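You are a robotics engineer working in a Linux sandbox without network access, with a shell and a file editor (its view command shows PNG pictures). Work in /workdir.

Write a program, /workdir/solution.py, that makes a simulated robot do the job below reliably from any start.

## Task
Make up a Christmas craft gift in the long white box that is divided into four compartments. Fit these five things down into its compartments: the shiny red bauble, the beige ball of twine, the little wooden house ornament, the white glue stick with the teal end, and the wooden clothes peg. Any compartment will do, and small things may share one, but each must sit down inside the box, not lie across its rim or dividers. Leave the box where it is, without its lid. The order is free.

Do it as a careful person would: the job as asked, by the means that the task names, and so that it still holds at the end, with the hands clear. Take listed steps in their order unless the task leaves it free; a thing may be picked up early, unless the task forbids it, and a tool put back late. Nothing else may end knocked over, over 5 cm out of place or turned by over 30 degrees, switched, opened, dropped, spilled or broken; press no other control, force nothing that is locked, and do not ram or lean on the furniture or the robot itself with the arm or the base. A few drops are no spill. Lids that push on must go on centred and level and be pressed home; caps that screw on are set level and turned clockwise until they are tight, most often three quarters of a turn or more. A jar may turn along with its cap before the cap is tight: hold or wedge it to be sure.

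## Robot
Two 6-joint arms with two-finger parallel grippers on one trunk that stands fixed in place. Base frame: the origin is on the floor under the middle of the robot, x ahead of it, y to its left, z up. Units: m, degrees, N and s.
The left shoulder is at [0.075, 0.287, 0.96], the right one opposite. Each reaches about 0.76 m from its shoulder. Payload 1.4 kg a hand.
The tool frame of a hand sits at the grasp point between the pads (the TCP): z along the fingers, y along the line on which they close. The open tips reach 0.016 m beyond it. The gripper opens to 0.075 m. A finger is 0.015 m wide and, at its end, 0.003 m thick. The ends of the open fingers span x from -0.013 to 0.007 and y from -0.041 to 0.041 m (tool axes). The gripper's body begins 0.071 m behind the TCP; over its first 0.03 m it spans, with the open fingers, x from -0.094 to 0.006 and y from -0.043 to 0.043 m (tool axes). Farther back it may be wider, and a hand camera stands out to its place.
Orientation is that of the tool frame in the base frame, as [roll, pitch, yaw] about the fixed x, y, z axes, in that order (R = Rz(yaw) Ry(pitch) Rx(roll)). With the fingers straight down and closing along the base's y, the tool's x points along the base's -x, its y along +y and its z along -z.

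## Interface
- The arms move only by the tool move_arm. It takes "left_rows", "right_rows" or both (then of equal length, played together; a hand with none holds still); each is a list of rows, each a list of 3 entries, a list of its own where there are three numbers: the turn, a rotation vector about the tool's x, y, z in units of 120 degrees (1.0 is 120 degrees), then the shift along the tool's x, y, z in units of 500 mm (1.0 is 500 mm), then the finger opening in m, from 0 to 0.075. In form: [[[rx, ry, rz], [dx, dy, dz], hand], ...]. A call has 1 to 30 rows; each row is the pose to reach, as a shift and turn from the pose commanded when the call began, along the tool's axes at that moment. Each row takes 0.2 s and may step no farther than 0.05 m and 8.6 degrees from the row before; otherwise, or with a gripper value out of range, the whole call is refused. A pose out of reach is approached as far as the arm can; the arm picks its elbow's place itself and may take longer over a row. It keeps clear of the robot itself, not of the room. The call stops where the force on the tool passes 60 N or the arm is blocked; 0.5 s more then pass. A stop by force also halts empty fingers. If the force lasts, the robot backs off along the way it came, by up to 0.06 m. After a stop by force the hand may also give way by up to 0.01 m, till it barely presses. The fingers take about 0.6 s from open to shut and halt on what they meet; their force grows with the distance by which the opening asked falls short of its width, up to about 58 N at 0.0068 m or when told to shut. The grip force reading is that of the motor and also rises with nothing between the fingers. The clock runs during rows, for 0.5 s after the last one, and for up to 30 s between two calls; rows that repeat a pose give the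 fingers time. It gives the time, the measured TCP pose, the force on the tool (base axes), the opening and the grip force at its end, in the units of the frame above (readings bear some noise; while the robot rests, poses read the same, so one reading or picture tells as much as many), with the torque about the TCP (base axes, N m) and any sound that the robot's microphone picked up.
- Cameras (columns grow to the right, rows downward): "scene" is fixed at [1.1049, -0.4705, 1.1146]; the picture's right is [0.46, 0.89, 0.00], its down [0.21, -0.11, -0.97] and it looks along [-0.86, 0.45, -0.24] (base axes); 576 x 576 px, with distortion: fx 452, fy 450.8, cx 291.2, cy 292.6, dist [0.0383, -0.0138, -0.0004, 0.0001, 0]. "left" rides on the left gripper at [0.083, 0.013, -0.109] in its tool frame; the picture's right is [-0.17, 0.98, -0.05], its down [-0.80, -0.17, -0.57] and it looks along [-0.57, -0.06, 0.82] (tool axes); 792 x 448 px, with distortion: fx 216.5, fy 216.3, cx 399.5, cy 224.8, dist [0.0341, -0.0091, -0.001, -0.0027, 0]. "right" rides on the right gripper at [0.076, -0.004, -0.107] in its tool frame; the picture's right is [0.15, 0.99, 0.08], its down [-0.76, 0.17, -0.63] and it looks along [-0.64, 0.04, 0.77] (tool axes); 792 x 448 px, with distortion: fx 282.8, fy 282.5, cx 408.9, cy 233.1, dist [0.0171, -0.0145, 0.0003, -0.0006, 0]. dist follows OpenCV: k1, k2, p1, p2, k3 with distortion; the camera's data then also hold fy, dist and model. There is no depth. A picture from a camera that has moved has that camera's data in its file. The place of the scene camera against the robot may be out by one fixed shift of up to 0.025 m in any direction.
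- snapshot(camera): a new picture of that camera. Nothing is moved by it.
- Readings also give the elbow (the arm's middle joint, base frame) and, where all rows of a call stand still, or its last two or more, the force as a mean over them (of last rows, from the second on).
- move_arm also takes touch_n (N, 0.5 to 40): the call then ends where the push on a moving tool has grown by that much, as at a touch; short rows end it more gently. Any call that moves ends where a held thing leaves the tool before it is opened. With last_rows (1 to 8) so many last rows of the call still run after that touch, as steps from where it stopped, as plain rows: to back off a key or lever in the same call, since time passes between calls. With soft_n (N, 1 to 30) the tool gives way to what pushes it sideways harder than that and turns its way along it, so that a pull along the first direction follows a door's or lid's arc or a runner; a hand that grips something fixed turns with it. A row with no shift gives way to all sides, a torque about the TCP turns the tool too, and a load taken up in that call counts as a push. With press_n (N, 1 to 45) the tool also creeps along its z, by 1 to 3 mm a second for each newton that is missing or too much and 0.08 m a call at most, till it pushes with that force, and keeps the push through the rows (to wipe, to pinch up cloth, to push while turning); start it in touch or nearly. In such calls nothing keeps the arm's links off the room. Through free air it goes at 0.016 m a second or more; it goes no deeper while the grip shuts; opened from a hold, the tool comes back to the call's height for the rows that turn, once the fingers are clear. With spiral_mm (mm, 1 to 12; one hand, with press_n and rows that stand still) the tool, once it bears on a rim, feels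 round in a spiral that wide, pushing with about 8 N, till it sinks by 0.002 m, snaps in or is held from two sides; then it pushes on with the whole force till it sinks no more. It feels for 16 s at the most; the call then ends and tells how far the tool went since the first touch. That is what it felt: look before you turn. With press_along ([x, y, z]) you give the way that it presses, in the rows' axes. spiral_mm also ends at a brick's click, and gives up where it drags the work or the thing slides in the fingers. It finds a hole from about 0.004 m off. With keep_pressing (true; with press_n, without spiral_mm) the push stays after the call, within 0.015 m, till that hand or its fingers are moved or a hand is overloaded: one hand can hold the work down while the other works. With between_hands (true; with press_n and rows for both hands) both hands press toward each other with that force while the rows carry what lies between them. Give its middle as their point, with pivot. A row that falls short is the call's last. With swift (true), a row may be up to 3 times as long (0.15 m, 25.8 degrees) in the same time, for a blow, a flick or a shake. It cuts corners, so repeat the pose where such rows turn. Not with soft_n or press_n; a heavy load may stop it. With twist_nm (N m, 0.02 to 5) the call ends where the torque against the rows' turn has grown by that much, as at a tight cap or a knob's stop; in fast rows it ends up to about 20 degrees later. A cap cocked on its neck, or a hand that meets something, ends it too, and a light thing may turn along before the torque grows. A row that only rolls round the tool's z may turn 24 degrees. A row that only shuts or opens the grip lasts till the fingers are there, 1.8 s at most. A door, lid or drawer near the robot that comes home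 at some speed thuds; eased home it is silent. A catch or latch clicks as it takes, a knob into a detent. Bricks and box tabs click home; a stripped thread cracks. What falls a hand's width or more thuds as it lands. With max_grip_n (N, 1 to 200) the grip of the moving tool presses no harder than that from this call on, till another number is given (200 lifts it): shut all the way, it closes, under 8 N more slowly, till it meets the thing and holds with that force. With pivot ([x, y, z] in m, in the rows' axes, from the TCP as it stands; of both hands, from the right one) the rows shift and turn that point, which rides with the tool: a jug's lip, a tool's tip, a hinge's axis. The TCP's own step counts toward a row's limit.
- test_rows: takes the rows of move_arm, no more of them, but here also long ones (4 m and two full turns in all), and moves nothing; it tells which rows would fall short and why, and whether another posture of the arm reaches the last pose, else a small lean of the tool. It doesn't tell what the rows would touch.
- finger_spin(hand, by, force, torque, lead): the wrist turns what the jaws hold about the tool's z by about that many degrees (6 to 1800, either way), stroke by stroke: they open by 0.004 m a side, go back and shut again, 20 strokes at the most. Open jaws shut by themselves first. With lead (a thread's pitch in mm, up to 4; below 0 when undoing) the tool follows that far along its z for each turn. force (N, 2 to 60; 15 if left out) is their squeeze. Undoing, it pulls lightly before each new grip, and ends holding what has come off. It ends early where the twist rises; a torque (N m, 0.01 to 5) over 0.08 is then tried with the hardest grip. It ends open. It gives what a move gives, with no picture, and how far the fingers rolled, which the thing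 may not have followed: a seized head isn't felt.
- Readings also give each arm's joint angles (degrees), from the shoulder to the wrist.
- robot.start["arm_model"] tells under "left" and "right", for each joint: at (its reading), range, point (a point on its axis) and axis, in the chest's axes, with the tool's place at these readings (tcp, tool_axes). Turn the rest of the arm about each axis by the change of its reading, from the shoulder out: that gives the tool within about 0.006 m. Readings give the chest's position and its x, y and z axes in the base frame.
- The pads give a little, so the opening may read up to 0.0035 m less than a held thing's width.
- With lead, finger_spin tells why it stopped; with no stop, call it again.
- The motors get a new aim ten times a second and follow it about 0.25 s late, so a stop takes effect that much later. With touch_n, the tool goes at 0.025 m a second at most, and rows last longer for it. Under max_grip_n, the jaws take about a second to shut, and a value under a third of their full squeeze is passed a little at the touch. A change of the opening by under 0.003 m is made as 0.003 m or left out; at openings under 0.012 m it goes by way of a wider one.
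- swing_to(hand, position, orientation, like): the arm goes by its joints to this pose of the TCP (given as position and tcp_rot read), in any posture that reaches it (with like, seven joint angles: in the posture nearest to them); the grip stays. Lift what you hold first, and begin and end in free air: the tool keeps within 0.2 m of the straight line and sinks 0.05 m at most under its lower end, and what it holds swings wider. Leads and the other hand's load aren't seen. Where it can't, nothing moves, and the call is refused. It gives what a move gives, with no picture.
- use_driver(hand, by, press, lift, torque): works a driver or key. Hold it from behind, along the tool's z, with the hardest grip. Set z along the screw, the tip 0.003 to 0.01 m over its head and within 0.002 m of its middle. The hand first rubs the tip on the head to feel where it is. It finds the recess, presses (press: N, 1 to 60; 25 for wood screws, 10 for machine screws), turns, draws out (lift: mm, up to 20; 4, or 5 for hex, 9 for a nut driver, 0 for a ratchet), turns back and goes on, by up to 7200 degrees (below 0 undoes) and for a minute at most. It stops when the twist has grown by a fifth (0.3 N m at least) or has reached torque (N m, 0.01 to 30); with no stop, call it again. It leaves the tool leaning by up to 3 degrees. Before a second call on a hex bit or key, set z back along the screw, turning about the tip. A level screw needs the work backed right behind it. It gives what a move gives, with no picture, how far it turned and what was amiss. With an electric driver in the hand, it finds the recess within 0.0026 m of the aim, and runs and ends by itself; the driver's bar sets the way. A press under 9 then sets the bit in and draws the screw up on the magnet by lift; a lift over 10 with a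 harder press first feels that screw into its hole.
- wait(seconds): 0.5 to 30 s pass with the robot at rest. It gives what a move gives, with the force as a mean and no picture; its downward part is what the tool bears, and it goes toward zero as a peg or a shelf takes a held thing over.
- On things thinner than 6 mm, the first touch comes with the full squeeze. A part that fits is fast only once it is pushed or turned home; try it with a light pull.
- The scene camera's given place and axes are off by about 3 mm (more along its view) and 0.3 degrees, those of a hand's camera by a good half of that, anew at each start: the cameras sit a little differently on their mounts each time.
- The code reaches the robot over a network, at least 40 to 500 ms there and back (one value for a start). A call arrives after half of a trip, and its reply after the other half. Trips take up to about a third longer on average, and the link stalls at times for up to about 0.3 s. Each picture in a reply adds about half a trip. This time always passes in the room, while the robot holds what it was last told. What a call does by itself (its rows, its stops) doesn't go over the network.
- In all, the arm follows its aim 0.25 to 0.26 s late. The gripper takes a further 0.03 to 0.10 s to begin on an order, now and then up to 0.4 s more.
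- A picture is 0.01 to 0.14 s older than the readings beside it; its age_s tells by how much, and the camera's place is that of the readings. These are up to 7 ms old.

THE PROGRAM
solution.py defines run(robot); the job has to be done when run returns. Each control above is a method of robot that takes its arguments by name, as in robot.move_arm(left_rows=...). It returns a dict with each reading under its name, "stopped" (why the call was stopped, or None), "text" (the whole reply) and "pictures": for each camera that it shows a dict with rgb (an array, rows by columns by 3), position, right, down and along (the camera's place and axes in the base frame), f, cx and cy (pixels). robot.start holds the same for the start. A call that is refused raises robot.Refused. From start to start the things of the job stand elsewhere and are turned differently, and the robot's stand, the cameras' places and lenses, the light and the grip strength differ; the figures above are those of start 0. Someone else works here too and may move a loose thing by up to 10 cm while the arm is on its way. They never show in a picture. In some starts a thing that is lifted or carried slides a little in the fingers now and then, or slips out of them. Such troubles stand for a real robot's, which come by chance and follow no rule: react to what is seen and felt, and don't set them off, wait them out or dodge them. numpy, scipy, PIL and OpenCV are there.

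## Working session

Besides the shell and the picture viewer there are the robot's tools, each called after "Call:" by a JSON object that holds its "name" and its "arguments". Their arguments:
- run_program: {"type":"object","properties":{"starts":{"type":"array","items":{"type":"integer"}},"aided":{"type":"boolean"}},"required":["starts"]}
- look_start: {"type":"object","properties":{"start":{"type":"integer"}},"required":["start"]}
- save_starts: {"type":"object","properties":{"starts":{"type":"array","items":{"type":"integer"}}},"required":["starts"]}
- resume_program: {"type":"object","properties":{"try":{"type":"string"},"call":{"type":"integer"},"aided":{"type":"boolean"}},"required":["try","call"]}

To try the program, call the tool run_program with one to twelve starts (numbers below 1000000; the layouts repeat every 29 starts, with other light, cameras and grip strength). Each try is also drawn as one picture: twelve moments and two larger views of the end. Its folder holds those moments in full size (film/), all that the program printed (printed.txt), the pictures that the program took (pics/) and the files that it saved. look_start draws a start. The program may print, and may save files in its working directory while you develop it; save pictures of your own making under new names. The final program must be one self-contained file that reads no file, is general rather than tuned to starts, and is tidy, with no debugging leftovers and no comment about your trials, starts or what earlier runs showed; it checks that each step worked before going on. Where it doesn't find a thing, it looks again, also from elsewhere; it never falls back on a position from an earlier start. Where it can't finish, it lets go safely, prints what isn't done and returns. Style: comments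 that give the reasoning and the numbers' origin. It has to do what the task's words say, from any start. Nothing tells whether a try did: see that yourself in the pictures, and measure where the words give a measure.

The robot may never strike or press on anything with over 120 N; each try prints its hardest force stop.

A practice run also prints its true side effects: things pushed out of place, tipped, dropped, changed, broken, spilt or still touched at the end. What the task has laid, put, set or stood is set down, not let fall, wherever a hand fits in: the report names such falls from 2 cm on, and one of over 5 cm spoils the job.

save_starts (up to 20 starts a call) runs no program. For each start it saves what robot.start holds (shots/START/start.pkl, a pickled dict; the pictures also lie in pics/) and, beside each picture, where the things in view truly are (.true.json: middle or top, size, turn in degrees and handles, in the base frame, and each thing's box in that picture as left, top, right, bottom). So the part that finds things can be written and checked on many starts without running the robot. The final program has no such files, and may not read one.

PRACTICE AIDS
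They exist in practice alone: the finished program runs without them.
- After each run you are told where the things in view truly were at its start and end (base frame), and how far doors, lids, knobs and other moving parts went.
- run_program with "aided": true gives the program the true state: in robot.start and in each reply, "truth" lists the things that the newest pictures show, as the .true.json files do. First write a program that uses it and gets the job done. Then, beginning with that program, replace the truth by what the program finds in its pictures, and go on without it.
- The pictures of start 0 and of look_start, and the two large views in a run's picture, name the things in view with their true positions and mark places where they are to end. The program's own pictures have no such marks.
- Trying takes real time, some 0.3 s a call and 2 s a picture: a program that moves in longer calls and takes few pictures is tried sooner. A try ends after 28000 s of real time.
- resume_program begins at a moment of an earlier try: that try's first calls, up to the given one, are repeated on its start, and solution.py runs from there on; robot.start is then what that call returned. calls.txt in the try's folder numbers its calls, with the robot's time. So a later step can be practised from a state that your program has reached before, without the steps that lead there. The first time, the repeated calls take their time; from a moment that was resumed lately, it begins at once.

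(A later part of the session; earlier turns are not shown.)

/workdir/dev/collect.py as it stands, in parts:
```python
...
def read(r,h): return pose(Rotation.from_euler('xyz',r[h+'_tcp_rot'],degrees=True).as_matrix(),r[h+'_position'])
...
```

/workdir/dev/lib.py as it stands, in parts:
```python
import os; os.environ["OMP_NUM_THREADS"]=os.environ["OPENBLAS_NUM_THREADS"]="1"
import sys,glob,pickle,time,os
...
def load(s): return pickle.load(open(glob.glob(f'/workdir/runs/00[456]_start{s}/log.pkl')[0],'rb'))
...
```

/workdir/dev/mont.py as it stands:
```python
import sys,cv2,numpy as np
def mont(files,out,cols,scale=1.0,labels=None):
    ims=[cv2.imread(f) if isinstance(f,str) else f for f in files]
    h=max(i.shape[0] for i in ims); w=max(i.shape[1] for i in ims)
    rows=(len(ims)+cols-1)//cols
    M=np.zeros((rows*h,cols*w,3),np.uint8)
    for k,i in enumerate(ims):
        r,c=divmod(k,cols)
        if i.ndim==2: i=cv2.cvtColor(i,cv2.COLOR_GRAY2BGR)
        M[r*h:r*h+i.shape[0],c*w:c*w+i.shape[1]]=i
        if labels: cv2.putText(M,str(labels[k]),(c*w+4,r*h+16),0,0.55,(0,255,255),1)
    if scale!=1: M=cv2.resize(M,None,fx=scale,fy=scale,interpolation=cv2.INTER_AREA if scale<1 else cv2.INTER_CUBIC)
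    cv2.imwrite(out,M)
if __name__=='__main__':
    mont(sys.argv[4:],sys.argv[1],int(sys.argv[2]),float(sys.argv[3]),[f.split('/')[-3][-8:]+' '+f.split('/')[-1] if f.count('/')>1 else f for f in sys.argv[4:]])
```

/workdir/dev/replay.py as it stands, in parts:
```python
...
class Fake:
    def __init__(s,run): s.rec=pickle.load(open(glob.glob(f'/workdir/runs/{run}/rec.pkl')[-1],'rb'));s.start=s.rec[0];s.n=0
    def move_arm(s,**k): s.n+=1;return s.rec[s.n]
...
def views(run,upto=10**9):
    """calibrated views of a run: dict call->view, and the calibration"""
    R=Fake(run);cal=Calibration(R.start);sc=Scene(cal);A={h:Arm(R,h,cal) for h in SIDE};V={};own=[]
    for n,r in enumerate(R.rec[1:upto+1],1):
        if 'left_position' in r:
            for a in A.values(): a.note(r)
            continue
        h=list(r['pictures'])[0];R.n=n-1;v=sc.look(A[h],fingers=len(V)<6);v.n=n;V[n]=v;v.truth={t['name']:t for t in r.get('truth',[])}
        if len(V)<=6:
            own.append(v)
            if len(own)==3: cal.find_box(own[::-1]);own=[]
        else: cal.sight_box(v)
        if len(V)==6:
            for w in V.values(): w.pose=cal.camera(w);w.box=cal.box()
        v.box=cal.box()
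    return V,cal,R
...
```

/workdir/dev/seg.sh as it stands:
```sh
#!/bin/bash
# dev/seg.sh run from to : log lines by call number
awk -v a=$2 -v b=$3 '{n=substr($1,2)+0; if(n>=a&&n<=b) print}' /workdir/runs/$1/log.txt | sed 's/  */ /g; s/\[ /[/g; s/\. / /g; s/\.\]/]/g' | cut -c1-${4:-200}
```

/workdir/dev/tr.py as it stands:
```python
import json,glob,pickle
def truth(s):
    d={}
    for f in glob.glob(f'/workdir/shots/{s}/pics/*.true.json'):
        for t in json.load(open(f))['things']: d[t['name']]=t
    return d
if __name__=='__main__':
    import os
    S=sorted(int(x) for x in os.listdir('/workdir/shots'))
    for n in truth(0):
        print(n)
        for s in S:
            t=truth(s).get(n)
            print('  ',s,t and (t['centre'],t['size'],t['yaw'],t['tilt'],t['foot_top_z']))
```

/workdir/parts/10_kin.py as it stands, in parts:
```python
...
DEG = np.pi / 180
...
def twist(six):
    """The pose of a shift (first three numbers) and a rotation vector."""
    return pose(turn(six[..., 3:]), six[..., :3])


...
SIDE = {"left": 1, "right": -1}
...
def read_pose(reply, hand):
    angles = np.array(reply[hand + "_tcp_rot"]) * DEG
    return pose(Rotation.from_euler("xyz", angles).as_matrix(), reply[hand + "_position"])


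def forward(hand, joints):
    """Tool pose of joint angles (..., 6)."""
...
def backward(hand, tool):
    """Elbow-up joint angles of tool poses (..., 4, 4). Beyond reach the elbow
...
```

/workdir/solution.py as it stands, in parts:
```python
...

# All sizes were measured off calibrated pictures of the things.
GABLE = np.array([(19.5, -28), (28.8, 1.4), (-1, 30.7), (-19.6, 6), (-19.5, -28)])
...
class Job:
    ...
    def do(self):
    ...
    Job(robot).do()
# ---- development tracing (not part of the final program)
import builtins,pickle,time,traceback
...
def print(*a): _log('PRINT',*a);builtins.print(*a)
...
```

```bash
cd /workdir; ls runs/008_start0 | grep -v '^[bfh][0-9]'; dev/seg.sh 008_start0 0 130 190
```

```text
calls.txt
film
film.png
log.txt
pics
printed.txt
rec.pkl
solution.py
[1 3s] mv l at [-219.5 248.7 260.2] err [0.5 -1.3 0.2] lead [-1.4 2 0.5] F [0.0, -0.2, -0.3] gap 75.0 dq [-1 -0 -0 -2 1 -2]
[2 3s] pic 2 left tilt 1 cant -0 lean 0 friction [1.3 1.3 1.3 1.3 1.3 1.3]
[3 6s] mv l at [-84.8 240.9 239.4] err [5.2 0.9 -0.6] lead [-5.1 2 -1.8] F [-4.7, 1.4, -1.7] gap 75.0 dq [2 -1 2 -14 0 1]
[4 6s] pic 4 left tilt 7 cant 1 lean 7 friction [1.3 1.3 1.3 1.5 1.3 1.3]
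[5 8s] mv l at [-162.5 70.1 236.7] err [-2.5 0.1 -3.3] lead [-6.2 2.7 5.9] F [3.8, -1.8, 1.2] gap 75.0 dq [-2 -1 10 -3 -1 2]
[6 8s] pic 6 left tilt 4 cant -2 lean 4 friction [1.3 1.3 1.2 1.5 1.3 1.3]
[6 8s] box in pic 4 True 0.56 seen 0.94 [457.5 26.7 768.3] 14.7
[6 8s] box in pic 2 True 0.57 seen 0.70 [455.6 27.2 769.5] 14.6
[6 8s] find_box True 8s
[7 22s] mv l at [-89.6 490.7 254.7] err [-4.4 0.7 4.1] lead [0 -0.1 1 ] F [2.8, 3.2, 2.2] gap 75.0 dq [5 -1 -8 15 1 1]
[8 26s] mv r at [-192.1 -235.5 250.2] err [-0.9 1.3 -0.3] lead [1.8 0.8 -0.5] F [-2.5, -1.0, -1.4] gap 75.0 dq [1 -2 3 -1 -3 -1]
[9 26s] pic 9 right tilt 1 cant 0 lean -0 friction [1.3 1.3 1.3 1.3 1.3 1.3]
[10 28s] mv r at [-64.1 -258.2 232.6] err [-1.2 1.5 2.1] lead [3.3 -4.1 -4.2] F [-0.3, 0.0, 0.3] gap 75.0 dq [2 -3 1 2 1 4]
[11 28s] pic 11 right tilt 6 cant -1 lean 6 friction [1.3 1.3 1.3 1.3 1.3 1.4]
[12 31s] mv r at [-84.8 -78.1 225.2] err [3.1 -0.5 -5.3] lead [-1.4 -0 5.3] F [5.6, 2.6, 2.0] gap 75.0 dq [-1 7 1 -6 2 -3]
[13 31s] pic 13 right tilt 5 cant 3 lean 4 friction [1.3 1.3 1.3 1.2 1.3 1.4]
[13 31s] box in pic 13 True 0.48 seen 0.94 [457.7 30.2 769.8] 14.6
[13 31s] box in pic 11 True 0.42 seen 0.89 [456.3 28.4 772.3] 14.5
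[13 31s] box in pic 9 True 0.47 seen 0.69 [456.4 28.7 771.8] 14.4
[13 31s] find red bauble [2, 4, 6, 9, 11, 13] () -> 1.01 [-111.3 -238.1 25.5] rpy[0 -10 -104] 5s
[13 31s] find ball of twine [2, 4, 6, 9, 11, 13] () -> 0.98 [-37.3 236.4 29.9] rpy[-0 -0 -19] 3s
[13 31s] find glue stick [2, 4, 6, 9, 11, 13] () -> 1.18 [6.5 -302.7 12.1] rpy[-0 0 -7] 5s
[13 31s] find wooden house [2, 4, 6, 9, 11, 13] () -> 1.00 [144.4 254 28.6] rpy[0 0 163] 20s
[13 31s] find clothes peg [2, 4, 6, 9, 11, 13] () -> 0.93 [-161.4 -154.5 4 ] rpy[0 0 -87] 11s
[13 31s] PLAN 4.6 R2 risk 0.5 pick tilt 1 cant -0 lean 0 sk[-1 -0] grasp [-4 0 13.7] place tilt 11 cant -9 lean 7 spot [42.4 -12.9 10.1] rpy[-9 -6 94] room 11 4
[13 31s] PLAN 4.6 R1 risk 0.6 pick tilt 1 cant -0 lean 0 sk[-0 0] grasp [-3.8 0 6.4] place tilt 11 cant 6 lean 9 spot [-39 -3.6 19.6] rpy[6 -9 89] room 9 1
[13 31s] PLAN 4.6 L0 risk 1.0 pick tilt 45 cant -10 lean 44 sk[-1 0] grasp [-3.5 -0 7.6] place tilt 10 cant 2 lean 10 spot [-102.8 7.5 32.9] rpy[-19 20 -68] room 2 3
[13 31s] PLAN 4.6 L3 risk 0.3 pick tilt 19 cant 0 lean 19 sk[0 -0] grasp [-4.9 -0 3.1] place tilt 21 cant -1 lean 21 spot [101.8 -0.4 31.4] rpy[0 -2 -27] room 5 8
[13 31s] PLAN 4.6 L2 risk 0.3 pick tilt 5 cant -0 lean 5 sk[0 0] grasp [-4.2 -4.6 5.4] place tilt 10 cant -8 lean 6 spot [23.8 -25.9 33 ] rpy[-1 8 87] room 10 6
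[14 66s] mv r at [-161.4 -150.7 160.7] err [0.3 -0.9 3 ] lead [0.4 -1.8 0.8] F [4.1, 0.3, 1.1] gap 75.0 dq [-1 -1 -5 6 0 -1]
[15 66s] pic 15 right tilt 1 cant 0 lean 0 friction [1.3 1.3 1.3 1.2 1.3 1.4]
[15 66s] box in pic 15 None 0.26 seen 0.11 [456.4 28.7 771.8] 14.4
[15 66s] find clothes peg [15] (0.02,) -> 1.21 [-158.5 -153.1 4 ] rpy[0 0 -87] 0s
[15 66s] find clothes peg [15] (0.02,) -> 1.21 [-158.5 -153.1 4 ] rpy[0 0 -87] 0s
[15 66s] revise 2s R2 risk 0.6 pick tilt 1 cant 0 lean 0 sk[0 -0] grasp [-3.9 -0 14.1] place tilt 15 cant -14 lean 5 spot [50.1 -9.1 8.9] rpy[-14 -4 91] room 10 4
[16 71s] mv r at [-159.2 -150.6 130.3] err [-0.6 -1.4 -0.8] lead [-1 0.2 -4.6] F [0.1, 0.7, 1.1] gap 33.3 dq [-2 0 1 -0 0 -3]
[17 72s] mv r at [-158.3 -149.2 129.6] err [0.3 0.1 -1.5] lead [-0.4 1.6 -1.7] F [0.0, -1.7, 0.4] gap 33.3 dq [0 2 0 -1 0 3]
[18 73s] mv r at [-158.5 -149 130 ] err [0.1 0.2 -1.1] lead [-0.2 1.4 2.9] F [2.9, 0.9, -0.4] gap 33.3 dq [0 2 0 -1 0 2]
[19 74s] mv r at [-159 -149.6 132 ] err [-0.3 -0.4 1 ] lead [0.1 1.8 4.6] F [-2.3, 0.2, -2.6] gap 33.3 dq [-1 -2 1 0 -1 -3]
[20 76s] mv r at [-158.8 -148.3 132.3] err [-0.2 1 1.3] lead [0.8 1.3 0.7] F [-2.6, -2.2, -1.2] gap 33.3 dq [2 -2 -1 1 0 -1]
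[21 77s] mv r at [-158.2 -147.6 112.4] err [0.6 0.8 -1 ] lead [-1.9 -0.6 -3.4] F [2.6, 0.9, 1.9] gap 33.3 dq [2 1 1 -4 0 1]
[22 78s] mv r at [-157.7 -149.3 95.5] err [1 -0.6 0.9] lead [-3.1 -0.9 -4.2] F [2.9, 1.2, 1.6] gap 33.3 dq [-1 2 -5 4 0 -0]
[23 79s] mv r at [-158.9 -149.1 75 ] err [-0.1 -0.3 -0.7] lead [-3.4 -0.3 -3.3] F [0.9, 0.3, 1.6] gap 33.3 dq [-0 1 0 -0 0 -1]
[24 80s] mv r at [-159.1 -148.9 56.8] err [-0.4 0.1 -0 ] lead [-3.1 -0.2 -3.1] F [-0.6, 0.1, 0.9] gap 33.3 dq [-0 -1 2 -1 -1 -0]
[25 81s] mv r at [-160 -149 37.4] err [-1.3 0.2 -0.6] lead [-1.8 -0.3 -2.4] F [0.1, 0.2, 0.5] gap 33.3 dq [1 1 1 2 0 2]
[25 81s] glide True {'step': 0.02} miss [1.6 0.4]
[26 82s] mv r at [-158.7 -149.4 37.1] err [-0.1 -0.2 -0.9] lead [-0.5 0.1 -0.2] F [3.6, 2.9, 0.0] gap 33.3 dq [-1 -1 3 -5 -0 2]
[27 83s] mv r at [-159.6 -149.1 37.5] err [-1 0.1 -0.5] lead [2.1 1 1.8] F [-2.6, -0.6, -0.3] gap 33.3 dq [1 0 1 -0 0 -1]
[28 84s] mv r at [-155.3 -148.8 40.7] err [3.4 0.4 2.7] lead [0.1 0.1 -0.1] F [-0.1, -0.2, -1.6] gap 33.3 dq [-0 1 -9 5 -0 -2]
[29 86s] mv r at [-160.4 -149.3 35.9] err [-1.7 -0.1 -2.1] lead [-1.5 -0.6 -0.2] F [2.2, 2.2, -0.6] gap 33.3 dq [-0 1 5 -5 -1 1]
[30 86s] pic 30 right tilt 1 cant -0 lean 0 friction [1.4 1.4 1 0.8 1.3 1.5]
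[30 86s] box in pic 30 None -0.01 seen 0.00 [456.4 28.7 771.8] 14.4
[30 86s] find clothes peg [30] (0.02,) -> 1.17 [-158.2 -154.2 4 ] rpy[0 0 -87] 0s
[30 86s] find clothes peg [15, 30] (0.02,) -> 1.17 [-158.3 -152.7 4 ] rpy[0 0 -87] 0s
[30 86s] revise 0s R2 risk 0.6 pick tilt 1 cant 0 lean 0 sk[0 -0] grasp [-3.9 -0 14.1] place tilt 15 cant -14 lean 5 spot [50.1 -9.1 8.9] rpy[-14 -4 91] room 10 4
[31 88s] mv r at [-160.2 -149.1 37.3] err [-1.7 -0.4 -0.7] lead [3.2 1.8 3.4] F [0.9, 0.5, -1.2] gap 33.3 dq [0 0 2 2 1 1]
[32 89s] mv r at [-156.4 -148.9 39.3] err [2.1 -0.2 1.3] lead [1.4 1.8 2.5] F [-0.3, -0.1, -1.4] gap 33.3 dq [-1 -0 -3 1 -0 0]
[33 90s] mv r at [-159 -148.4 37.8] err [-0.4 0.3 -0.2] lead [-1.4 0.5 0.7] F [4.3, 0.2, -1.6] gap 33.3 dq [1 -0 1 -0 0 -1]
[34 91s] mv r at [-160.9 -148.9 29.2] err [-2.2 -0.3 1.3] lead [-1.2 0.6 -3.2] F [-3.2, -0.4, 1.6] gap 33.3 dq [-0 -5 4 2 0 1]
[35 92s] mv r at [-157.6 -148.3 19.1] err [0.9 0.4 1 ] lead [-2.2 -0.1 -4.2] F [-0.5, -0.7, 2.4] gap 33.3 dq [1 -0 -2 2 0 0]
[35 92s] glide True {} miss [1.4 0.1]
[36 95s] grip 0.0 gap 11.8 17.9 at [-159.9 -148.1 16.6]
[37 95s] pic 37 right tilt 1 cant -0 lean 0 friction [1.3 1.4 1.1 0.7 1.3 1.5]
[37 95s] in hand pic 37 1.75 seen 0.68 moved [-5.1 0.1 2.6] [-0.4 1.9 -0.3]
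[37 95s] box in pic 37 None 0.07 seen 0.00 [456.4 28.7 771.8] 14.4
[38 97s] mv r at [-156.7 -148.4 44.3] err [3.1 -0.3 3.5] lead [3.7 2 4.1] F [-2.5, -0.7, -1.8] gap 11.8 dq [-1 -4 -4 1 1 -0]
[39 98s] mv r at [-158.2 -148 65 ] err [1.7 0.1 -0 ] lead [1.6 1.7 4.2] F [0.1, 0.0, -2.3] gap 11.8 dq [-0 3 -4 0 0 -1]
[40 100s] mv r at [-161 -147.1 88.5] err [-1.2 1 -0.7] lead [2.7 0.9 5 ] F [0.4, 0.0, -2.6] gap 11.8 dq [2 -2 4 -3 0 1]
[41 101s] mv r at [-160.9 -148.1 113.7] err [-1.1 0 0.2] lead [3.6 0.1 4.9] F [-1.1, 0.0, -3.2] gap 11.8 dq [0 -2 2 0 -0 0]
[42 102s] mv r at [-160 -148.5 137.3] err [-0.2 -0.4 -0.4] lead [3.3 0.2 5.4] F [0.0, 0.3, -2.9] gap 11.8 dq [-1 -1 2 -2 0 0]
[42 102s] glide True {'step': 0.025} miss [0.6 0.1]
[43 109s] mv r at [46.9 -19.6 137.9] err [0.8 0.3 0.3] lead [-1.2 -0.3 -5.9] F [-5.4, -5.0, -0.9] gap 11.8 dq [-0 21 -42 23 -1 2]
[44 110s] mv r at [44 -21.4 113.6] err [-2.4 -1.6 -4.4] lead [-0.1 1.1 6.1] F [8.6, 7.0, 0.9] gap 11.8 dq [-0 -11 31 -15 -0 -4]
[45 111s] mv r at [44 -20.2 98.8] err [-2.1 -0.2 0.7] lead [0.5 0.8 -3.4] F [1.3, 1.6, 0.8] gap 11.8 dq [0 -7 11 -3 -0 4]
[45 111s] glide True {'step': 0.02} miss [2.2 0.4]
[46 112s] mv r at [48.9 -19.2 101.1] err [2.9 0.7 3.1] lead [-0.6 -0 -5.7] F [5.1, 4.8, 0.9] gap 11.8 dq [-1 2 -10 1 -1 -1]
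[47 114s] mv r at [44.6 -20.6 91.9] err [-1.5 -0.7 -6.1] lead [0.5 1 3.7] F [11.2, 9.2, -0.6] gap 11.8 dq [0 2 9 -4 1 -1]
[48 115s] mv r at [46.1 -19.7 102 ] err [0.1 0.3 4 ] lead [1.5 1.6 6.7] F [10.8, 9.0, 1.2] gap 11.8 dq [0 -4 -1 2 -0 -1]
[49 116s] mv r at [44.9 -21.2 92.7] err [-1.1 -1.2 -5.3] lead [1.4 2.1 3.2] F [-0.2, 0.2, 0.3] gap 11.8 dq [-1 -2 16 -10 0 -1]
[50 116s] pic 50 right tilt 16 cant -14 lean 6 friction [1.3 1.4 0.5 0.5 1.2 1.5]
[50 116s] in hand pic 50 0.89 seen 0.68 moved [-0.2 0 0.6] [-0.2 0 -0.2]
[50 116s] box in pic 50 True 0.47 seen 0.73 [455.4 28.4 772.6] 14.4
[50 116s] revise 0s R2 risk 0.3 pick tilt 2 cant -1 lean 2 sk[0 -0] grasp [-9.2 0.2 17.3] place tilt 16 cant -15 lean 7 spot [50.1 -9.1 8.9] rpy[-14 -4 91] room 10 4
[51 118s] mv r at [47 -20.8 101 ] err [1.2 -0.6 2.4] lead [0.9 3.2 9.8] F [2.4, 2.8, -1.5] gap 11.8 dq [-2 0 -6 3 -2 -1]
[52 119s] mv r at [46.6 -19.2 105.8] err [0.7 1 7.2] lead [0.3 1.9 2.5] F [9.0, 7.8, 1.5] gap 11.8 dq [0 -6 -4 3 -0 3]
[53 120s] mv r at [46.3 -19.5 96 ] err [0.4 0.8 -2.6] lead [-0.9 -0.5 -6.7] F [-8.2, -7.3, -0.7] gap 11.8 dq [1 5 -4 0 1 -1]
[54 122s] mv r at [45.1 -19.9 96.7] err [-0.7 0.4 -1.9] lead [1.5 0.2 5.1] F [-1.5, -1.3, -0.2] gap 11.8 dq [1 4 -4 3 1 0]
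[55 123s] mv r at [45 -20.5 86.4] err [-0.2 -0.6 -0 ] lead [1.7 1 5.3] F [-3.0, -2.1, -1.4] gap 11.8 dq [-1 4 -9 8 -0 0]
[56 124s] mv r at [45.6 -20.6 74.3] err [0.3 -0.6 -1.8] lead [1.1 1.8 7.1] F [10.2, 9.3, 0.1] gap 11.8 dq [-1 -0 4 -5 -0 0]
[57 125s] mv r at [45.9 -19.6 67.7] err [0.4 0.4 1.9] lead [-0 1.3 1.8] F [6.2, 5.4, -0.2] gap 11.8 dq [0 -1 -2 1 1 -1]
[58 126s] mv r at [43.8 -19.3 56.6] err [-1.7 0.8 1.1] lead [0.2 -0.5 -7.5] F [-3.2, -2.7, 0.4] gap 11.8 dq [1 -3 3 2 -0 0]
[59 127s] mv r at [47.1 -20.6 45.2] err [1.4 -0.5 0 ] lead [-0.8 -1.4 -7.5] F [4.5, 5.1, 1.9] gap 11.8 dq [-1 -2 5 -8 -0 -1]
[60 128s] mv r at [43.9 -19.8 33.6] err [-1.9 0.3 -1.3] lead [0.5 -0.7 -6.2] F [1.3, 0.8, 1.1] gap 11.8 dq [1 1 1 2 1 1]
[61 130s] mv r at [46.8 -20.6 26.9] err [0.9 -0.3 2.4] lead [-0 -1.4 -8.7] F [-1.5, -2.2, 1.2] gap 11.8 dq [-0 -0 -5 4 1 0]
[62 131s] mv r at [47.4 -19.4 25.9] err [1.5 0.8 1.4] lead [-1.7 -2.2 -10.1] F [7.0, 5.6, 1.3] gap 11.8 dq [0 1 -3 -1 0 0]
[63 132s] mv r at [48.1 -19.7 23.8] err [2.2 0.6 -0.8] lead [-3.5 -3.2 -8.3] F [6.7, 7.0, 2.3] gap 11.8 dq [-1 -1 6 -12 -1 -2]
[63 132s] glide True {} miss [2.4 0.7]
[64 132s] pic 64 right tilt 17 cant -15 lean 7 friction [1.4 1.4 0.7 0.7 1.4 1.5]
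[64 132s] in hand pic 64 0.68 seen 0.52 moved [-7 0.9 -2.9] [2.1 20.3 0.4]
[64 132s] box in pic 64 True 0.35 seen 0.40 [456.4 28.5 771.8] 14.5
[65 135s] grip 19.8 gap 19.8 0.0 at [46.9 -18.5 24.6]
[66 136s] mv r at [39.7 -20.6 29.6] err [-4 -2.1 -6.3] lead [1 2 7.9] F [7.8, 6.7, -1.9] gap 19.8 dq [-0 4 4 4 -1 -0]
[67 137s] mv r at [45 -16.9 38.7] err [1.2 1.5 2.9] lead [2.3 2.1 7.7] F [1.0, -0.2, -0.9] gap 19.8 dq [1 -2 -1 -1 -1 -1]
[68 139s] mv r at [40.7 -19.5 44.8] err [0.1 -1.1 -2.3] lead [-0.5 1.1 7.5] F [-2.7, -2.3, -0.1] gap 19.8 dq [-2 4 -2 1 -1 3]
[69 140s] mv r at [38.1 -18.9 57.5] err [0.6 -0.6 -0.8] lead [-1 1.1 8.4] F [3.8, 1.6, -0.9] gap 19.8 dq [-1 3 -4 3 -2 -0]
[70 141s] mv r at [34.1 -16.7 70.3] err [-0.2 1.6 0.6] lead [-0.7 -0.6 7.7] F [8.2, 5.8, -0.8] gap 19.8 dq [1 2 -6 5 -2 -2]
[70 141s] glide True {} miss [1.7 0.4]
[71 142s] mv r at [33.3 -17.4 91.2] err [-0.8 -0.7 -0.3] lead [1.5 1.6 10.8] F [3.6, 3.4, -2.7] gap 19.8 dq [1 -6 12 -8 3 0]
[72 143s] mv r at [35.5 -16.3 118.8] err [1.4 0.4 6 ] lead [-1.8 -0.4 -6.7] F [-5.7, -6.2, -1.1] gap 19.8 dq [-0 -6 0 -2 1 -0]
[73 144s] mv r at [32.9 -17.2 133 ] err [-1.2 -0.5 -1.1] lead [-0.9 0.7 -5.6] F [-5.1, -4.7, -1.7] gap 19.8 dq [0 -1 5 -1 0 -0]
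[73 144s] glide True {'step': 0.025} miss [1.8 0.3]
[74 146s] mv r at [34.6 -16.4 133.8] err [0.5 0.3 -0.4] lead [-1.1 0.2 -5.2] F [-5.1, -4.2, -1.4] gap 19.8 dq [-0 9 -17 11 -1 -0]
[75 151s] mv r at [50.4 -2.8 198.8] err [0.9 -2 6.5] lead [1 0.7 0.6] F [4.7, 2.5, 1.8] gap 74.6 dq [-3 -12 11 -9 -1 -2]
[76 151s] pic 76 right tilt 29 cant 22 lean 20 friction [1.4 1.4 0.7 0.7 1.4 1.5]
[76 151s] box in pic 76 None 0.12 seen 0.11 [456.4 28.5 771.8] 14.5
[77 157s] mv r at [47.8 0.1 181.9] err [-1.7 0.9 -10.4] lead [0.4 1.4 -0.9] F [-3.1, -2.6, -0.9] gap 74.6 dq [2 10 2 2 1 3]
[78 157s] pic 78 right tilt 27 cant -20 lean 18 friction [1.4 1.3 0.7 0.7 1.4 1.5]
[78 157s] box in pic 78 True 0.43 seen 0.35 [454.9 27.7 771.3] 14.6
[78 157s] find clothes peg [76, 78] (0.04,) -> 0.78 [48.8 -11.4 4 ] rpy[0 0 86] 1s
[78 157s] PLAN 1.9 R1 risk 0.6 pick tilt 1 cant -0 lean 1 sk[0 0] grasp [-1.6 0 7.4] place tilt 8 cant 6 lean 5 spot [-39.5 -0.4 16.7] rpy[6 -4 89] room 12 1
[78 157s] PLAN 1.9 L0 risk 0.9 pick tilt 45 cant -10 lean 44 sk[-1 0] grasp [-3.6 -0 7.4] place tilt 11 cant 2 lean 10 spot [-101.7 9.6 31.9] rpy[-19 20 -72] room 4 2
[78 157s] PLAN 1.9 L3 risk 0.2 pick tilt 21 cant -0 lean 21 sk[-0 -0] grasp [-5.3 -0 1.6] place tilt 21 cant 0 lean 21 spot [100.9 0.9 30.9] rpy[0 0 -27] room 6 8
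[78 157s] PLAN 1.9 L2 risk 0.2 pick tilt 7 cant -0 lean 7 sk[-0 -0] grasp [-4.3 -4.6 5.1] place tilt 4 cant 0 lean 4 spot [23.4 3.3 31 ] rpy[3 -0 90] room 9 9
[79 178s] mv r at [2.9 -301.6 156.1] err [0.3 0.5 -3.4] lead [0.3 -1.7 1.4] F [10.3, 0.6, 1.2] gap 74.6 dq [1 -1 10 -7 2 1]
[80 178s] pic 80 right tilt 9 cant -1 lean 9 friction [1.4 1.3 0.7 0.7 1.4 1.5]
[80 178s] box in pic 80 None 0.25 seen 0.14 [454.9 27.7 771.3] 14.6
[80 178s] find glue stick [80] (0.02,) -> 1.12 [10.3 -301.5 10.7] rpy[0 0 -7] 0s
[80 178s] find glue stick [80] (0.02,) -> 1.12 [10.3 -301.5 10.8] rpy[0 0 -7] 0s
[80 178s] revise 0s R1 risk 0.6 pick tilt 1 cant -0 lean 1 sk[0 0] grasp [-1.6 -0 7.4] place tilt 8 cant 6 lean 5 spot [-39.5 -0.4 16.7] rpy[6 -4 90] room 12 1
[81 181s] mv r at [7.4 -302.7 132.7] err [-1.3 -1.4 0.8] lead [1.6 0.3 1.3] F [-8.0, -0.1, -1.5] gap 45.0 dq [-3 3 -7 7 -2 1]
[82 182s] mv r at [10.6 -301.1 138 ] err [2 0.1 6.2] lead [0.1 0.9 -1.3] F [-7.5, -1.0, -0.3] gap 45.0 dq [1 2 -18 8 0 1]
[83 183s] mv r at [9 -301.4 129.9] err [0.3 -0.1 -1.9] lead [0.2 0.6 3.7] F [9.1, 1.4, 1.2] gap 45.0 dq [0 8 -11 6 0 -1]
[84 184s] mv r at [7.3 -300.6 129.9] err [-1.3 0.6 -1.9] lead [1.8 0.4 7.2] F [8.0, 0.8, 1.0] gap 45.0 dq [1 -8 21 -10 0 -1]
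[85 186s] mv r at [9 -302.3 134.8] err [0.4 -1.1 3 ] lead [0.7 1 -1.7] F [-4.7, -0.1, -1.4] gap 45.0 dq [-1 -1 -6 3 -1 -1]
[86 187s] mv r at [10.6 -303.1 118.7] err [1.6 -1 0.2] lead [-2.1 1.6 -5.7] F [8.9, 0.6, 2.0] gap 45.0 dq [-1 10 -20 8 1 0]
[87 188s] mv r at [6.5 -300.4 95.5] err [-2.4 1.5 -6.6] lead [0.2 1.3 1 ] F [9.3, 0.9, 0.5] gap 45.0 dq [1 3 10 -3 -1 -0]
[88 189s] mv r at [10.6 -301.7 95.4] err [1.8 -0 9.5] lead [1.7 0.3 -5 ] F [-0.9, 0.7, 0.4] gap 45.0 dq [0 -16 8 -5 -0 -1]
[89 190s] mv r at [9.6 -301.4 84.8] err [0.8 0.3 -1 ] lead [-1.1 -0.6 -3.9] F [5.8, -0.4, 1.5] gap 45.0 dq [0 2 -2 -1 0 2]
[90 191s] mv r at [9.7 -302.9 68.3] err [1 -1.5 -1.2] lead [-2.3 0.3 -2.7] F [8.5, 0.7, -0.4] gap 45.0 dq [-1 8 -12 4 0 -1]
[91 192s] mv r at [7.6 -300.4 56.8] err [-1 0.9 3.7] lead [-1.5 0.7 -6.3] F [-8.0, -0.2, 0.0] gap 45.0 dq [1 -7 6 2 -1 -1]
[92 194s] mv r at [9.7 -301.5 50 ] err [1 -0.2 -3.1] lead [-1.8 0.2 -3.2] F [-7.6, -0.5, 0.4] gap 45.0 dq [-0 15 -22 9 -1 -1]
[92 194s] glide True {'step': 0.02} miss [3.3 0.2]
[93 195s] mv r at [7.6 -301.1 49.6] err [-1 0.2 -3.5] lead [0.1 0.3 7.4] F [9.9, 1.0, 0.2] gap 45.0 dq [0 -0 9 -6 0 -0]
[94 196s] mv r at [7.5 -300.7 57 ] err [-1.1 0.6 3.8] lead [1.8 0 5.1] F [10.3, 0.2, -1.9] gap 45.0 dq [1 -15 21 -8 0 -1]
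[95 197s] mv r at [9.3 -301.7 54.4] err [0.7 -0.4 1.2] lead [-2 -0.3 -6.4] F [-10.6, -0.8, 0.7] gap 45.0 dq [-0 -2 1 -1 0 1]
[96 198s] mv r at [6.3 -300.7 49 ] err [-2.4 0.6 -4.2] lead [0.6 -0.1 -2.1] F [-9.3, -0.1, -0.5] gap 45.0 dq [-0 5 0 3 -1 2]
[97 198s] pic 97 right tilt 1 cant 0 lean 0 friction [1.3 1.6 2 1.5 1.4 1.6]
[97 198s] box in pic 97 None 0.10 seen 0.02 [454.9 27.7 771.3] 14.6
[97 198s] find glue stick [97] (0.02,) -> 0.92 [7 -300.9 13.7] rpy[-0 -0 -7] 0s
[97 198s] find glue stick [80, 97] (0.02,) -> 1.00 [6.9 -301 13.7] rpy[-0 -0 -7] 0s
[97 198s] revise 0s R1 risk 0.6 pick tilt 1 cant -0 lean 1 sk[0 0] grasp [-1.6 0 7.4] place tilt 8 cant 6 lean 5 spot [-39.5 -0.4 16.8] rpy[6 -4 90] room 12 1
[98 200s] mv r at [3.3 -300.4 53.9] err [-1.9 0.4 -2.2] lead [3.2 -0.1 6 ] F [9.7, 0.6, -0.4] gap 45.0 dq [0 -11 27 -15 0 -1]
[99 202s] mv r at [7.4 -301.2 60.1] err [2.2 -0.4 4 ] lead [-1 -0.5 -4.6] F [-12.6, -0.1, -0.6] gap 45.0 dq [0 2 -13 6 0 -2]
[100 203s] mv r at [4.3 -300.6 54.3] err [-0.9 0.1 -1.8] lead [0.2 -0.2 -1.7] F [-9.3, -1.2, -1.2] gap 45.0 dq [-0 2 -0 1 0 1]
[101 204s] mv r at [6.4 -302.1 56.6] err [1.2 -1.4 0.5] lead [-0.2 0.9 1.7] F [11.6, 1.0, -0.6] gap 45.0 dq [-1 6 -14 6 0 -0]
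[102 205s] mv r at [4.7 -299.9 42.1] err [-1.3 1.7 -2.7] lead [2 -0.2 6.1] F [12.8, 1.0, -1.1] gap 45.0 dq [2 6 -5 6 1 0]
[103 206s] mv r at [5.2 -301.5 34.7] err [-0.4 -0.3 1.8] lead [2.2 -0.7 4.3] F [7.1, 0.1, 0.4] gap 45.0 dq [-0 -9 14 -8 0 -1]
[104 208s] mv r at [4.8 -301.5 19.1] err [-0.4 -0.7 -2 ] lead [-0.9 0.4 -2.8] F [7.6, 0.3, 0.9] gap 45.0 dq [-1 -4 12 -10 0 0]
[104 208s] glide True {} miss [2.1 0.2]
[105 210s] grip 0.0 gap 24.2 17.9 at [4.6 -301.3 18.9]
[106 210s] pic 106 right tilt 1 cant -0 lean 1 friction [1.3 1.2 0.5 0.6 1.4 1.6]
[106 210s] in hand pic 106 1.10 seen 0.60 moved [-5.1 -0.1 1.2] [0 1 -0.2]
[106 210s] box in pic 106 None 0.05 seen 0.01 [454.9 27.7 771.3] 14.6
[107 212s] mv r at [6.4 -301.7 45.4] err [1.8 -0.4 2.6] lead [0.6 0.6 4.8] F [9.2, 0.5, -0.8] gap 24.2 dq [-0 -1 -5 1 -0 -0]
[108 214s] mv r at [4.6 -301.3 64.5] err [0 0.1 -2.3] lead [-1.9 0.5 -1.4] F [5.8, -0.1, 0.3] gap 24.2 dq [-0 -3 11 -8 -0 0]
[109 215s] mv r at [2 -301.6 89.4] err [-2.6 -0.3 -1.3] lead [1.4 1.5 7.6] F [-0.9, 0.6, -1.8] gap 24.2 dq [-1 2 -0 5 -0 0]
[110 216s] mv r at [4 -300.4 112.1] err [-0.6 0.9 -2.6] lead [1.8 1.5 10.3] F [-1.3, -0.6, -3.1] gap 24.2 dq [1 8 -10 7 0 -1]
[111 217s] mv r at [5.4 -302.8 142 ] err [0.8 -1.5 3.4] lead [1.1 2.3 8.3] F [13.2, 0.2, 2.0] gap 24.2 dq [-2 -7 6 -5 -0 -1]
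[111 217s] glide True {'step': 0.025} miss [3.9 0.7]
[112 222s] mv r at [-41.5 -5.9 139.4] err [-2.7 2 0.4] lead [0.7 2 6.4] F [10.1, 8.4, 1.3] gap 24.2 dq [5 -9 17 -8 3 1]
[113 223s] mv r at [-37.3 -8.8 142.3] err [1.5 -0.9 3.3] lead [0.9 0.3 -4.5] F [-9.9, -7.7, -3.1] gap 24.2 dq [-2 -3 -2 0 -2 -3]
[114 224s] mv r at [-36.3 -6.8 138.1] err [2.5 1.1 -0.9] lead [-2.1 -1.3 -4.1] F [-4.1, -2.4, -0.6] gap 24.2 dq [-1 10 -18 5 -1 1]
[115 226s] mv r at [-41.3 -8.3 136.4] err [-2.5 -0.4 -2.7] lead [1.2 0.5 7 ] F [11.6, 9.7, 1.3] gap 24.2 dq [1 -4 14 -4 -1 1]
[116 227s] mv r at [-39 -8.8 140 ] err [-0.2 -0.8 1 ] lead [1.2 0.7 1 ] F [-4.6, -3.6, -2.8] gap 24.2 dq [-1 -1 1 1 -1 1]
[117 228s] mv r at [-37.9 -7.8 128.6] err [1 0.7 2.4] lead [0.5 0.2 -4 ] F [-0.8, -1.2, -0.6] gap 24.2 dq [1 -1 -3 0 2 -2]
[118 230s] mv r at [-39.1 -8.4 108 ] err [-0.3 -0.2 -4.3] lead [0.4 0.7 0.3] F [6.0, 5.8, 0.0] gap 24.2 dq [0 1 8 -6 1 -1]
[119 231s] mv r at [-38.8 -8.4 102.3] err [-0 -0.4 3.8] lead [-1 0.6 -3.4] F [-7.3, -7.0, -2.5] gap 24.2 dq [-1 -4 -0 2 0 3]
[120 232s] mv r at [-39.5 -7.4 97.1] err [-0.7 0.5 -1.4] lead [0.1 0.7 -2.1] F [-9.2, -7.7, -2.4] gap 24.2 dq [1 5 -5 4 0 -1]
[120 232s] glide True {'step': 0.02} miss [1.7 0.4]
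[121 233s] mv r at [-40.6 -9 94.3] err [-1.8 -1.1 -4.3] lead [2.8 2.7 9.3] F [-2.1, -1.8, -2.5] gap 24.2 dq [-0 1 10 -3 -1 0]
[122 234s] mv r at [-33.7 -6.2 106.1] err [5.1 1.8 7.5] lead [-1.5 -0.1 3.8] F [9.3, 8.5, -0.1] gap 24.2 dq [-2 -3 -13 -1 -1 0]
[123 235s] mv r at [-36.6 -5.5 101 ] err [2.1 2.4 2.4] lead [-5.1 -4.5 -5.9] F [1.0, -0.1, -0.5] gap 24.2 dq [1 2 -11 1 -0 -1]
[124 236s] mv r at [-42.9 -10.1 92.1] err [-4.2 -2.2 -6.5] lead [-0.4 -1 4.4] F [2.4, 2.7, -0.8] gap 23.8 dq [-0 3 11 1 -1 -2]
[125 236s] pic 125 right tilt 9 cant 7 lean 5 friction [1 1.3 1.1 0.6 1.5 1.5]
[125 236s] in hand pic 125 1.29 seen 0.61 moved [0 -0.1 1.1] [0 -0.3 -0 ]
[125 236s] box in pic 125 True 0.47 seen 0.67 [456.8 28.5 770.4] 14.8
[125 236s] revise 0s R1 risk 0.3 pick tilt 2 cant 0 lean 2 sk[0 0] grasp [-6.6 -0.2 9.8] place tilt 8 cant 6 lean 6 spot [-39.5 -0.4 16.8] rpy[6 -4 90] room 12 1
[126 239s] mv r at [-46.4 -11.1 114.3] err [-0.6 -0.6 -2.1] lead [0 -0.5 8.6] F [-5.2, -4.0, -2.1] gap 23.8 dq [0 1 3 -1 2 1]
[127 240s] mv r at [-45.8 -11.3 140.9] err [0 -0.9 0.7] lead [0.3 1 7.8] F [-2.3, -3.1, -2.4] gap 23.8 dq [-1 0 -2 3 0 0]
[127 240s] glide True {'step': 0.025} miss [1.1 0.1]
[128 242s] mv r at [-38 -6.7 144.4] err [0.8 1.3 3.9] lead [1.2 0.2 -1.9] F [-3.6, -4.0, -2.1] gap 23.8 dq [0 1 -12 6 -1 -0]
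[129 244s] mv r at [-40.6 -8.6 133 ] err [-1.8 -0.6 -7.5] lead [2.3 0.6 6.5] F [-4.3, -4.0, -2.1] gap 23.8 dq [1 4 10 -4 0 0]
[130 245s] mv r at [-36.7 -7.9 149.6] err [2 0.1 9.2] lead [0.9 0.2 5.4] F [-1.3, -0.4, -2.3] gap 23.8 dq [-1 -0 -22 12 -1 1]
```

View /workdir/start0/pics/000_scene.png

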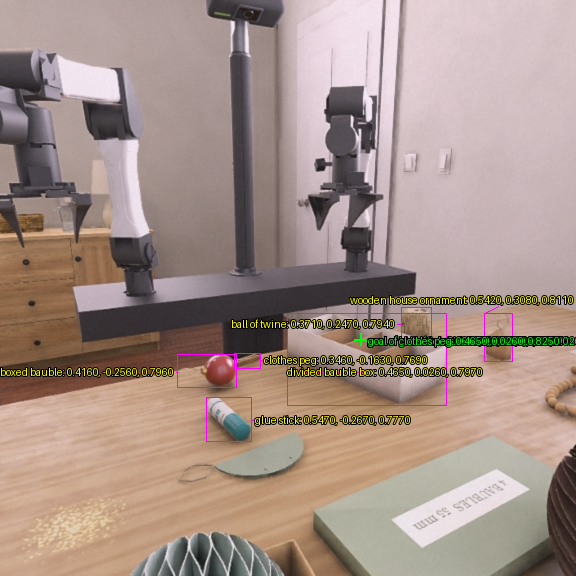

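```bash
cd /workdir && head -c 900 runs/008_start0/calls.txt; cat dev/lag.py; cat > dev/aims.py <<'E'
import os; os.environ["OMP_NUM_THREADS"]=os.environ["OPENBLAS_NUM_THREADS"]="1"
import sys,pickle
run=sys.argv[1]
src=open(f'/workdir/runs/{run}/solution.py').read().split('# ---- development tracing')[0]
exec(src)
rec=pickle.load(open(f'/workdir/runs/{run}/rec.pkl','rb'));OUT=[]
class Fake:
    start=rec[0];n=0
    def move_arm(s,**k):
        s.n+=1;r=rec[s.n];assert 'left_position' in r,s.n
        OUT.append((s.n,k.copy(),r));return r
    def snapshot(s,**k): s.n+=1;assert 'left_position' not in rec[s.n],s.n;return rec[s.n]
try: Job(Fake()).do()
except BaseException as e: print('end',repr(e))
print(len(OUT),len(rec))
pickle.dump(({k:v for k,v in rec[0].items() if k!='pictures'},OUT),open(f'/workdir/dev/aims_{sys.argv[1]}.pkl','wb'))
E
(python dev/aims.py 008_start0 & python dev/aims.py 008_start3; wait)
```

```text
1 2.9 s move_arm
2 3.3 s snapshot
3 5.6 s move_arm
4 6.0 s snapshot
5 8.5 s move_arm
6 8.9 s snapshot
7 21.6 s move_arm
8 25.6 s move_arm
9 26.0 s snapshot
10 28.3 s move_arm
11 28.7 s snapshot
12 31.2 s move_arm
13 31.6 s snapshot
14 65.8 s move_arm
15 66.2 s snapshot
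16 71.0 s move_arm
17 72.1 s move_arm
18 73.2 s move_arm
19 74.4 s move_arm
20 75.5 s move_arm
21 76.6 s move_arm
22 77.7 s move_arm
23 78.8 s move_arm
24 80.0 s move_arm
25 81.1 s move_arm
26 82.3 s move_arm
27 83.4 s move_arm
28 84.5 s move_arm
29 85.6 s move_arm
30 86.0 s snapshot
31 87.8 s move_arm
32 88.9 s move_arm
33 90.1 s move_arm
34 91.2 s move_arm
35 92.3 s move_arm
36 95.3 s move_arm
37 95.7 s snapshot
38 97.2 s move_arm
39 98.3 s move_arm
40 99.5 s move_arm
41 100.6 s move_arm
42 101.7 s move_arm
43 108.7 s move_arm
44 110.1 s move_arm
45 111.2 s move_arm
46 112.3 s move_arm
47 113.5 s move_arm
48 114.7 s movefrom lib import *
for s in (0,1,2,3,4,5,6):
    d=load(s)
    for h in SIDE:
        M=d['moves'][h];C=np.array([q for q,r in M]);Q=np.array([backward(h,readp(r,h)) for q,r in M])
        lag=(C-Q)[1:]/DEG;dq=np.diff(Q,axis=0)/DEG;o=f'{s} {h[0]}'
        for j in range(6):
            a=lag[dq[:,j]>.5,j];b=lag[dq[:,j]<-.5,j];o+=f' | {np.median(a):5.2f}~{a.std():.2f} {np.median(b):5.2f}~{b.std():.2f}'
        print(o)
d=load(3);h='right';M=d['moves'][h];C=np.array([q for q,r in M]);Q=np.array([backward(h,readp(r,h)) for q,r in M])
for k in range(1,len(C)): print((Q[k]-Q[k-1])[:5]/DEG,(C-Q)[k,:5]/DEG)
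print({k:v for k,v in M[3][1].items()})
from tr import truth
for n in LONG.values():
    S=np.array([truth(s)[n]['size'] for s in range(40) if n in truth(s)]);print(n,S.min(0)*1e3,S.max(0)*1e3)Traceback (most recent call last):
  File "/workdir/dev/aims.py", line 6, in <module>
    rec=pickle.load(open(f'/workdir/runs/{run}/rec.pkl','rb'));OUT=[]
                    ~~~~^^^^^^^^^^^^^^^^^^^^^^^^^^^^^^^^^^^^^
FileNotFoundError: [Errno 2] No such file or directory: '/workdir/runs/<function run at 0x7fae43aa3e20>/rec.pkl'
Traceback (most recent call last):
  File "/workdir/dev/aims.py", line 6, in <module>
    rec=pickle.load(open(f'/workdir/runs/{run}/rec.pkl','rb'));OUT=[]
                    ~~~~^^^^^^^^^^^^^^^^^^^^^^^^^^^^^^^^^^^^^
FileNotFoundError: [Errno 2] No such file or directory: '/workdir/runs/<function run at 0x7f8468e6fe20>/rec.pkl'
```

```bash
cd /workdir && sed -i 's#runs/{run}/rec#runs/{sys.argv[1]}/rec#' dev/aims.py && time (python dev/aims.py 008_start0 & python dev/aims.py 008_start3; wait)
```

```text
box not seen
box not seen
end ValueError('not enough values to unpack (expected at least 1, got 0)')
281 318
355 399<string>:1195: DeprecationWarning: Conversion of an array with ndim > 0 to a scalar is deprecated, and will error in future. Ensure you extract a single element from your array before performing this operation. (Deprecated NumPy 1.25.)
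<string>:1195: DeprecationWarning: Conversion of an array with ndim > 0 to a scalar is deprecated, and will error in future. Ensure you extract a single element from your array before performing this operation. (Deprecated NumPy 1.25.)

real	2m4.897s
user	3m34.914s
sys	0m6.610s
```

```bash
cd /workdir && cat > dev/lag2.py <<'E'
from lib import *
def data(name):
    st,OUT=pickle.load(open(f'/workdir/dev/aims_{name}.pkl','rb'))
    cmd={h:forward(h,backward(h,read_pose(st,h))) for h in SIDE};D={h:[] for h in SIDE}
    for n,k,r in OUT:
        h='left' if 'left_rows' in k else 'right';rows=k[h+'_rows']
        P=[cmd[h]@twist(np.r_[np.array(b)*.5,np.array(a)*120*DEG]) for a,b,c in rows];cmd[h]=P[-1]
        D[h].append(dict(n=n,rows=backward(h,np.array(P)),q=backward(h,read_pose(r,h)),j=np.array(r[h+'_joint angles']),F=r[h+'_ft_force'],t=r['t'],r=r))
    return D
if __name__=='__main__':
    D=data('008_start0')['right'];last=D[0]
    for d in D[1:]:
        if 78<d['n']<131: print(d['n'],len(d['rows']),'daim',((d['rows'][-1]-last['rows'][-1])/DEG)[:4],'dq',((d['q']-last['q'])/DEG)[:4],'lag',((d['rows'][-1]-d['q'])/DEG)[:4],'j-q',(d['j']-d['q']/DEG)[:4].round(1),d['j'][2])
        last=d
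    print(d['r'])
E
python dev/lag2.py | sed 's/  */ /g'
```

```text
Traceback (most recent call last):
  File "/workdir/dev/lag2.py", line 13, in <module>
    if 78<d['n']<131: print(d['n'],len(d['rows']),'daim',((d['rows'][-1]-last['rows'][-1])/DEG)[:4],'dq',((d['q']-last['q'])/DEG)[:4],'lag',((d['rows'][-1]-d['q'])/DEG)[:4],'j-q',(d['j']-d['q']/DEG)[:4].round(1),d['j'][2])
                                                                                                                                                                                    ~~~~~~^~~~~~~~~~~
ValueError: operands could not be broadcast together with shapes (7,) (6,) 
```

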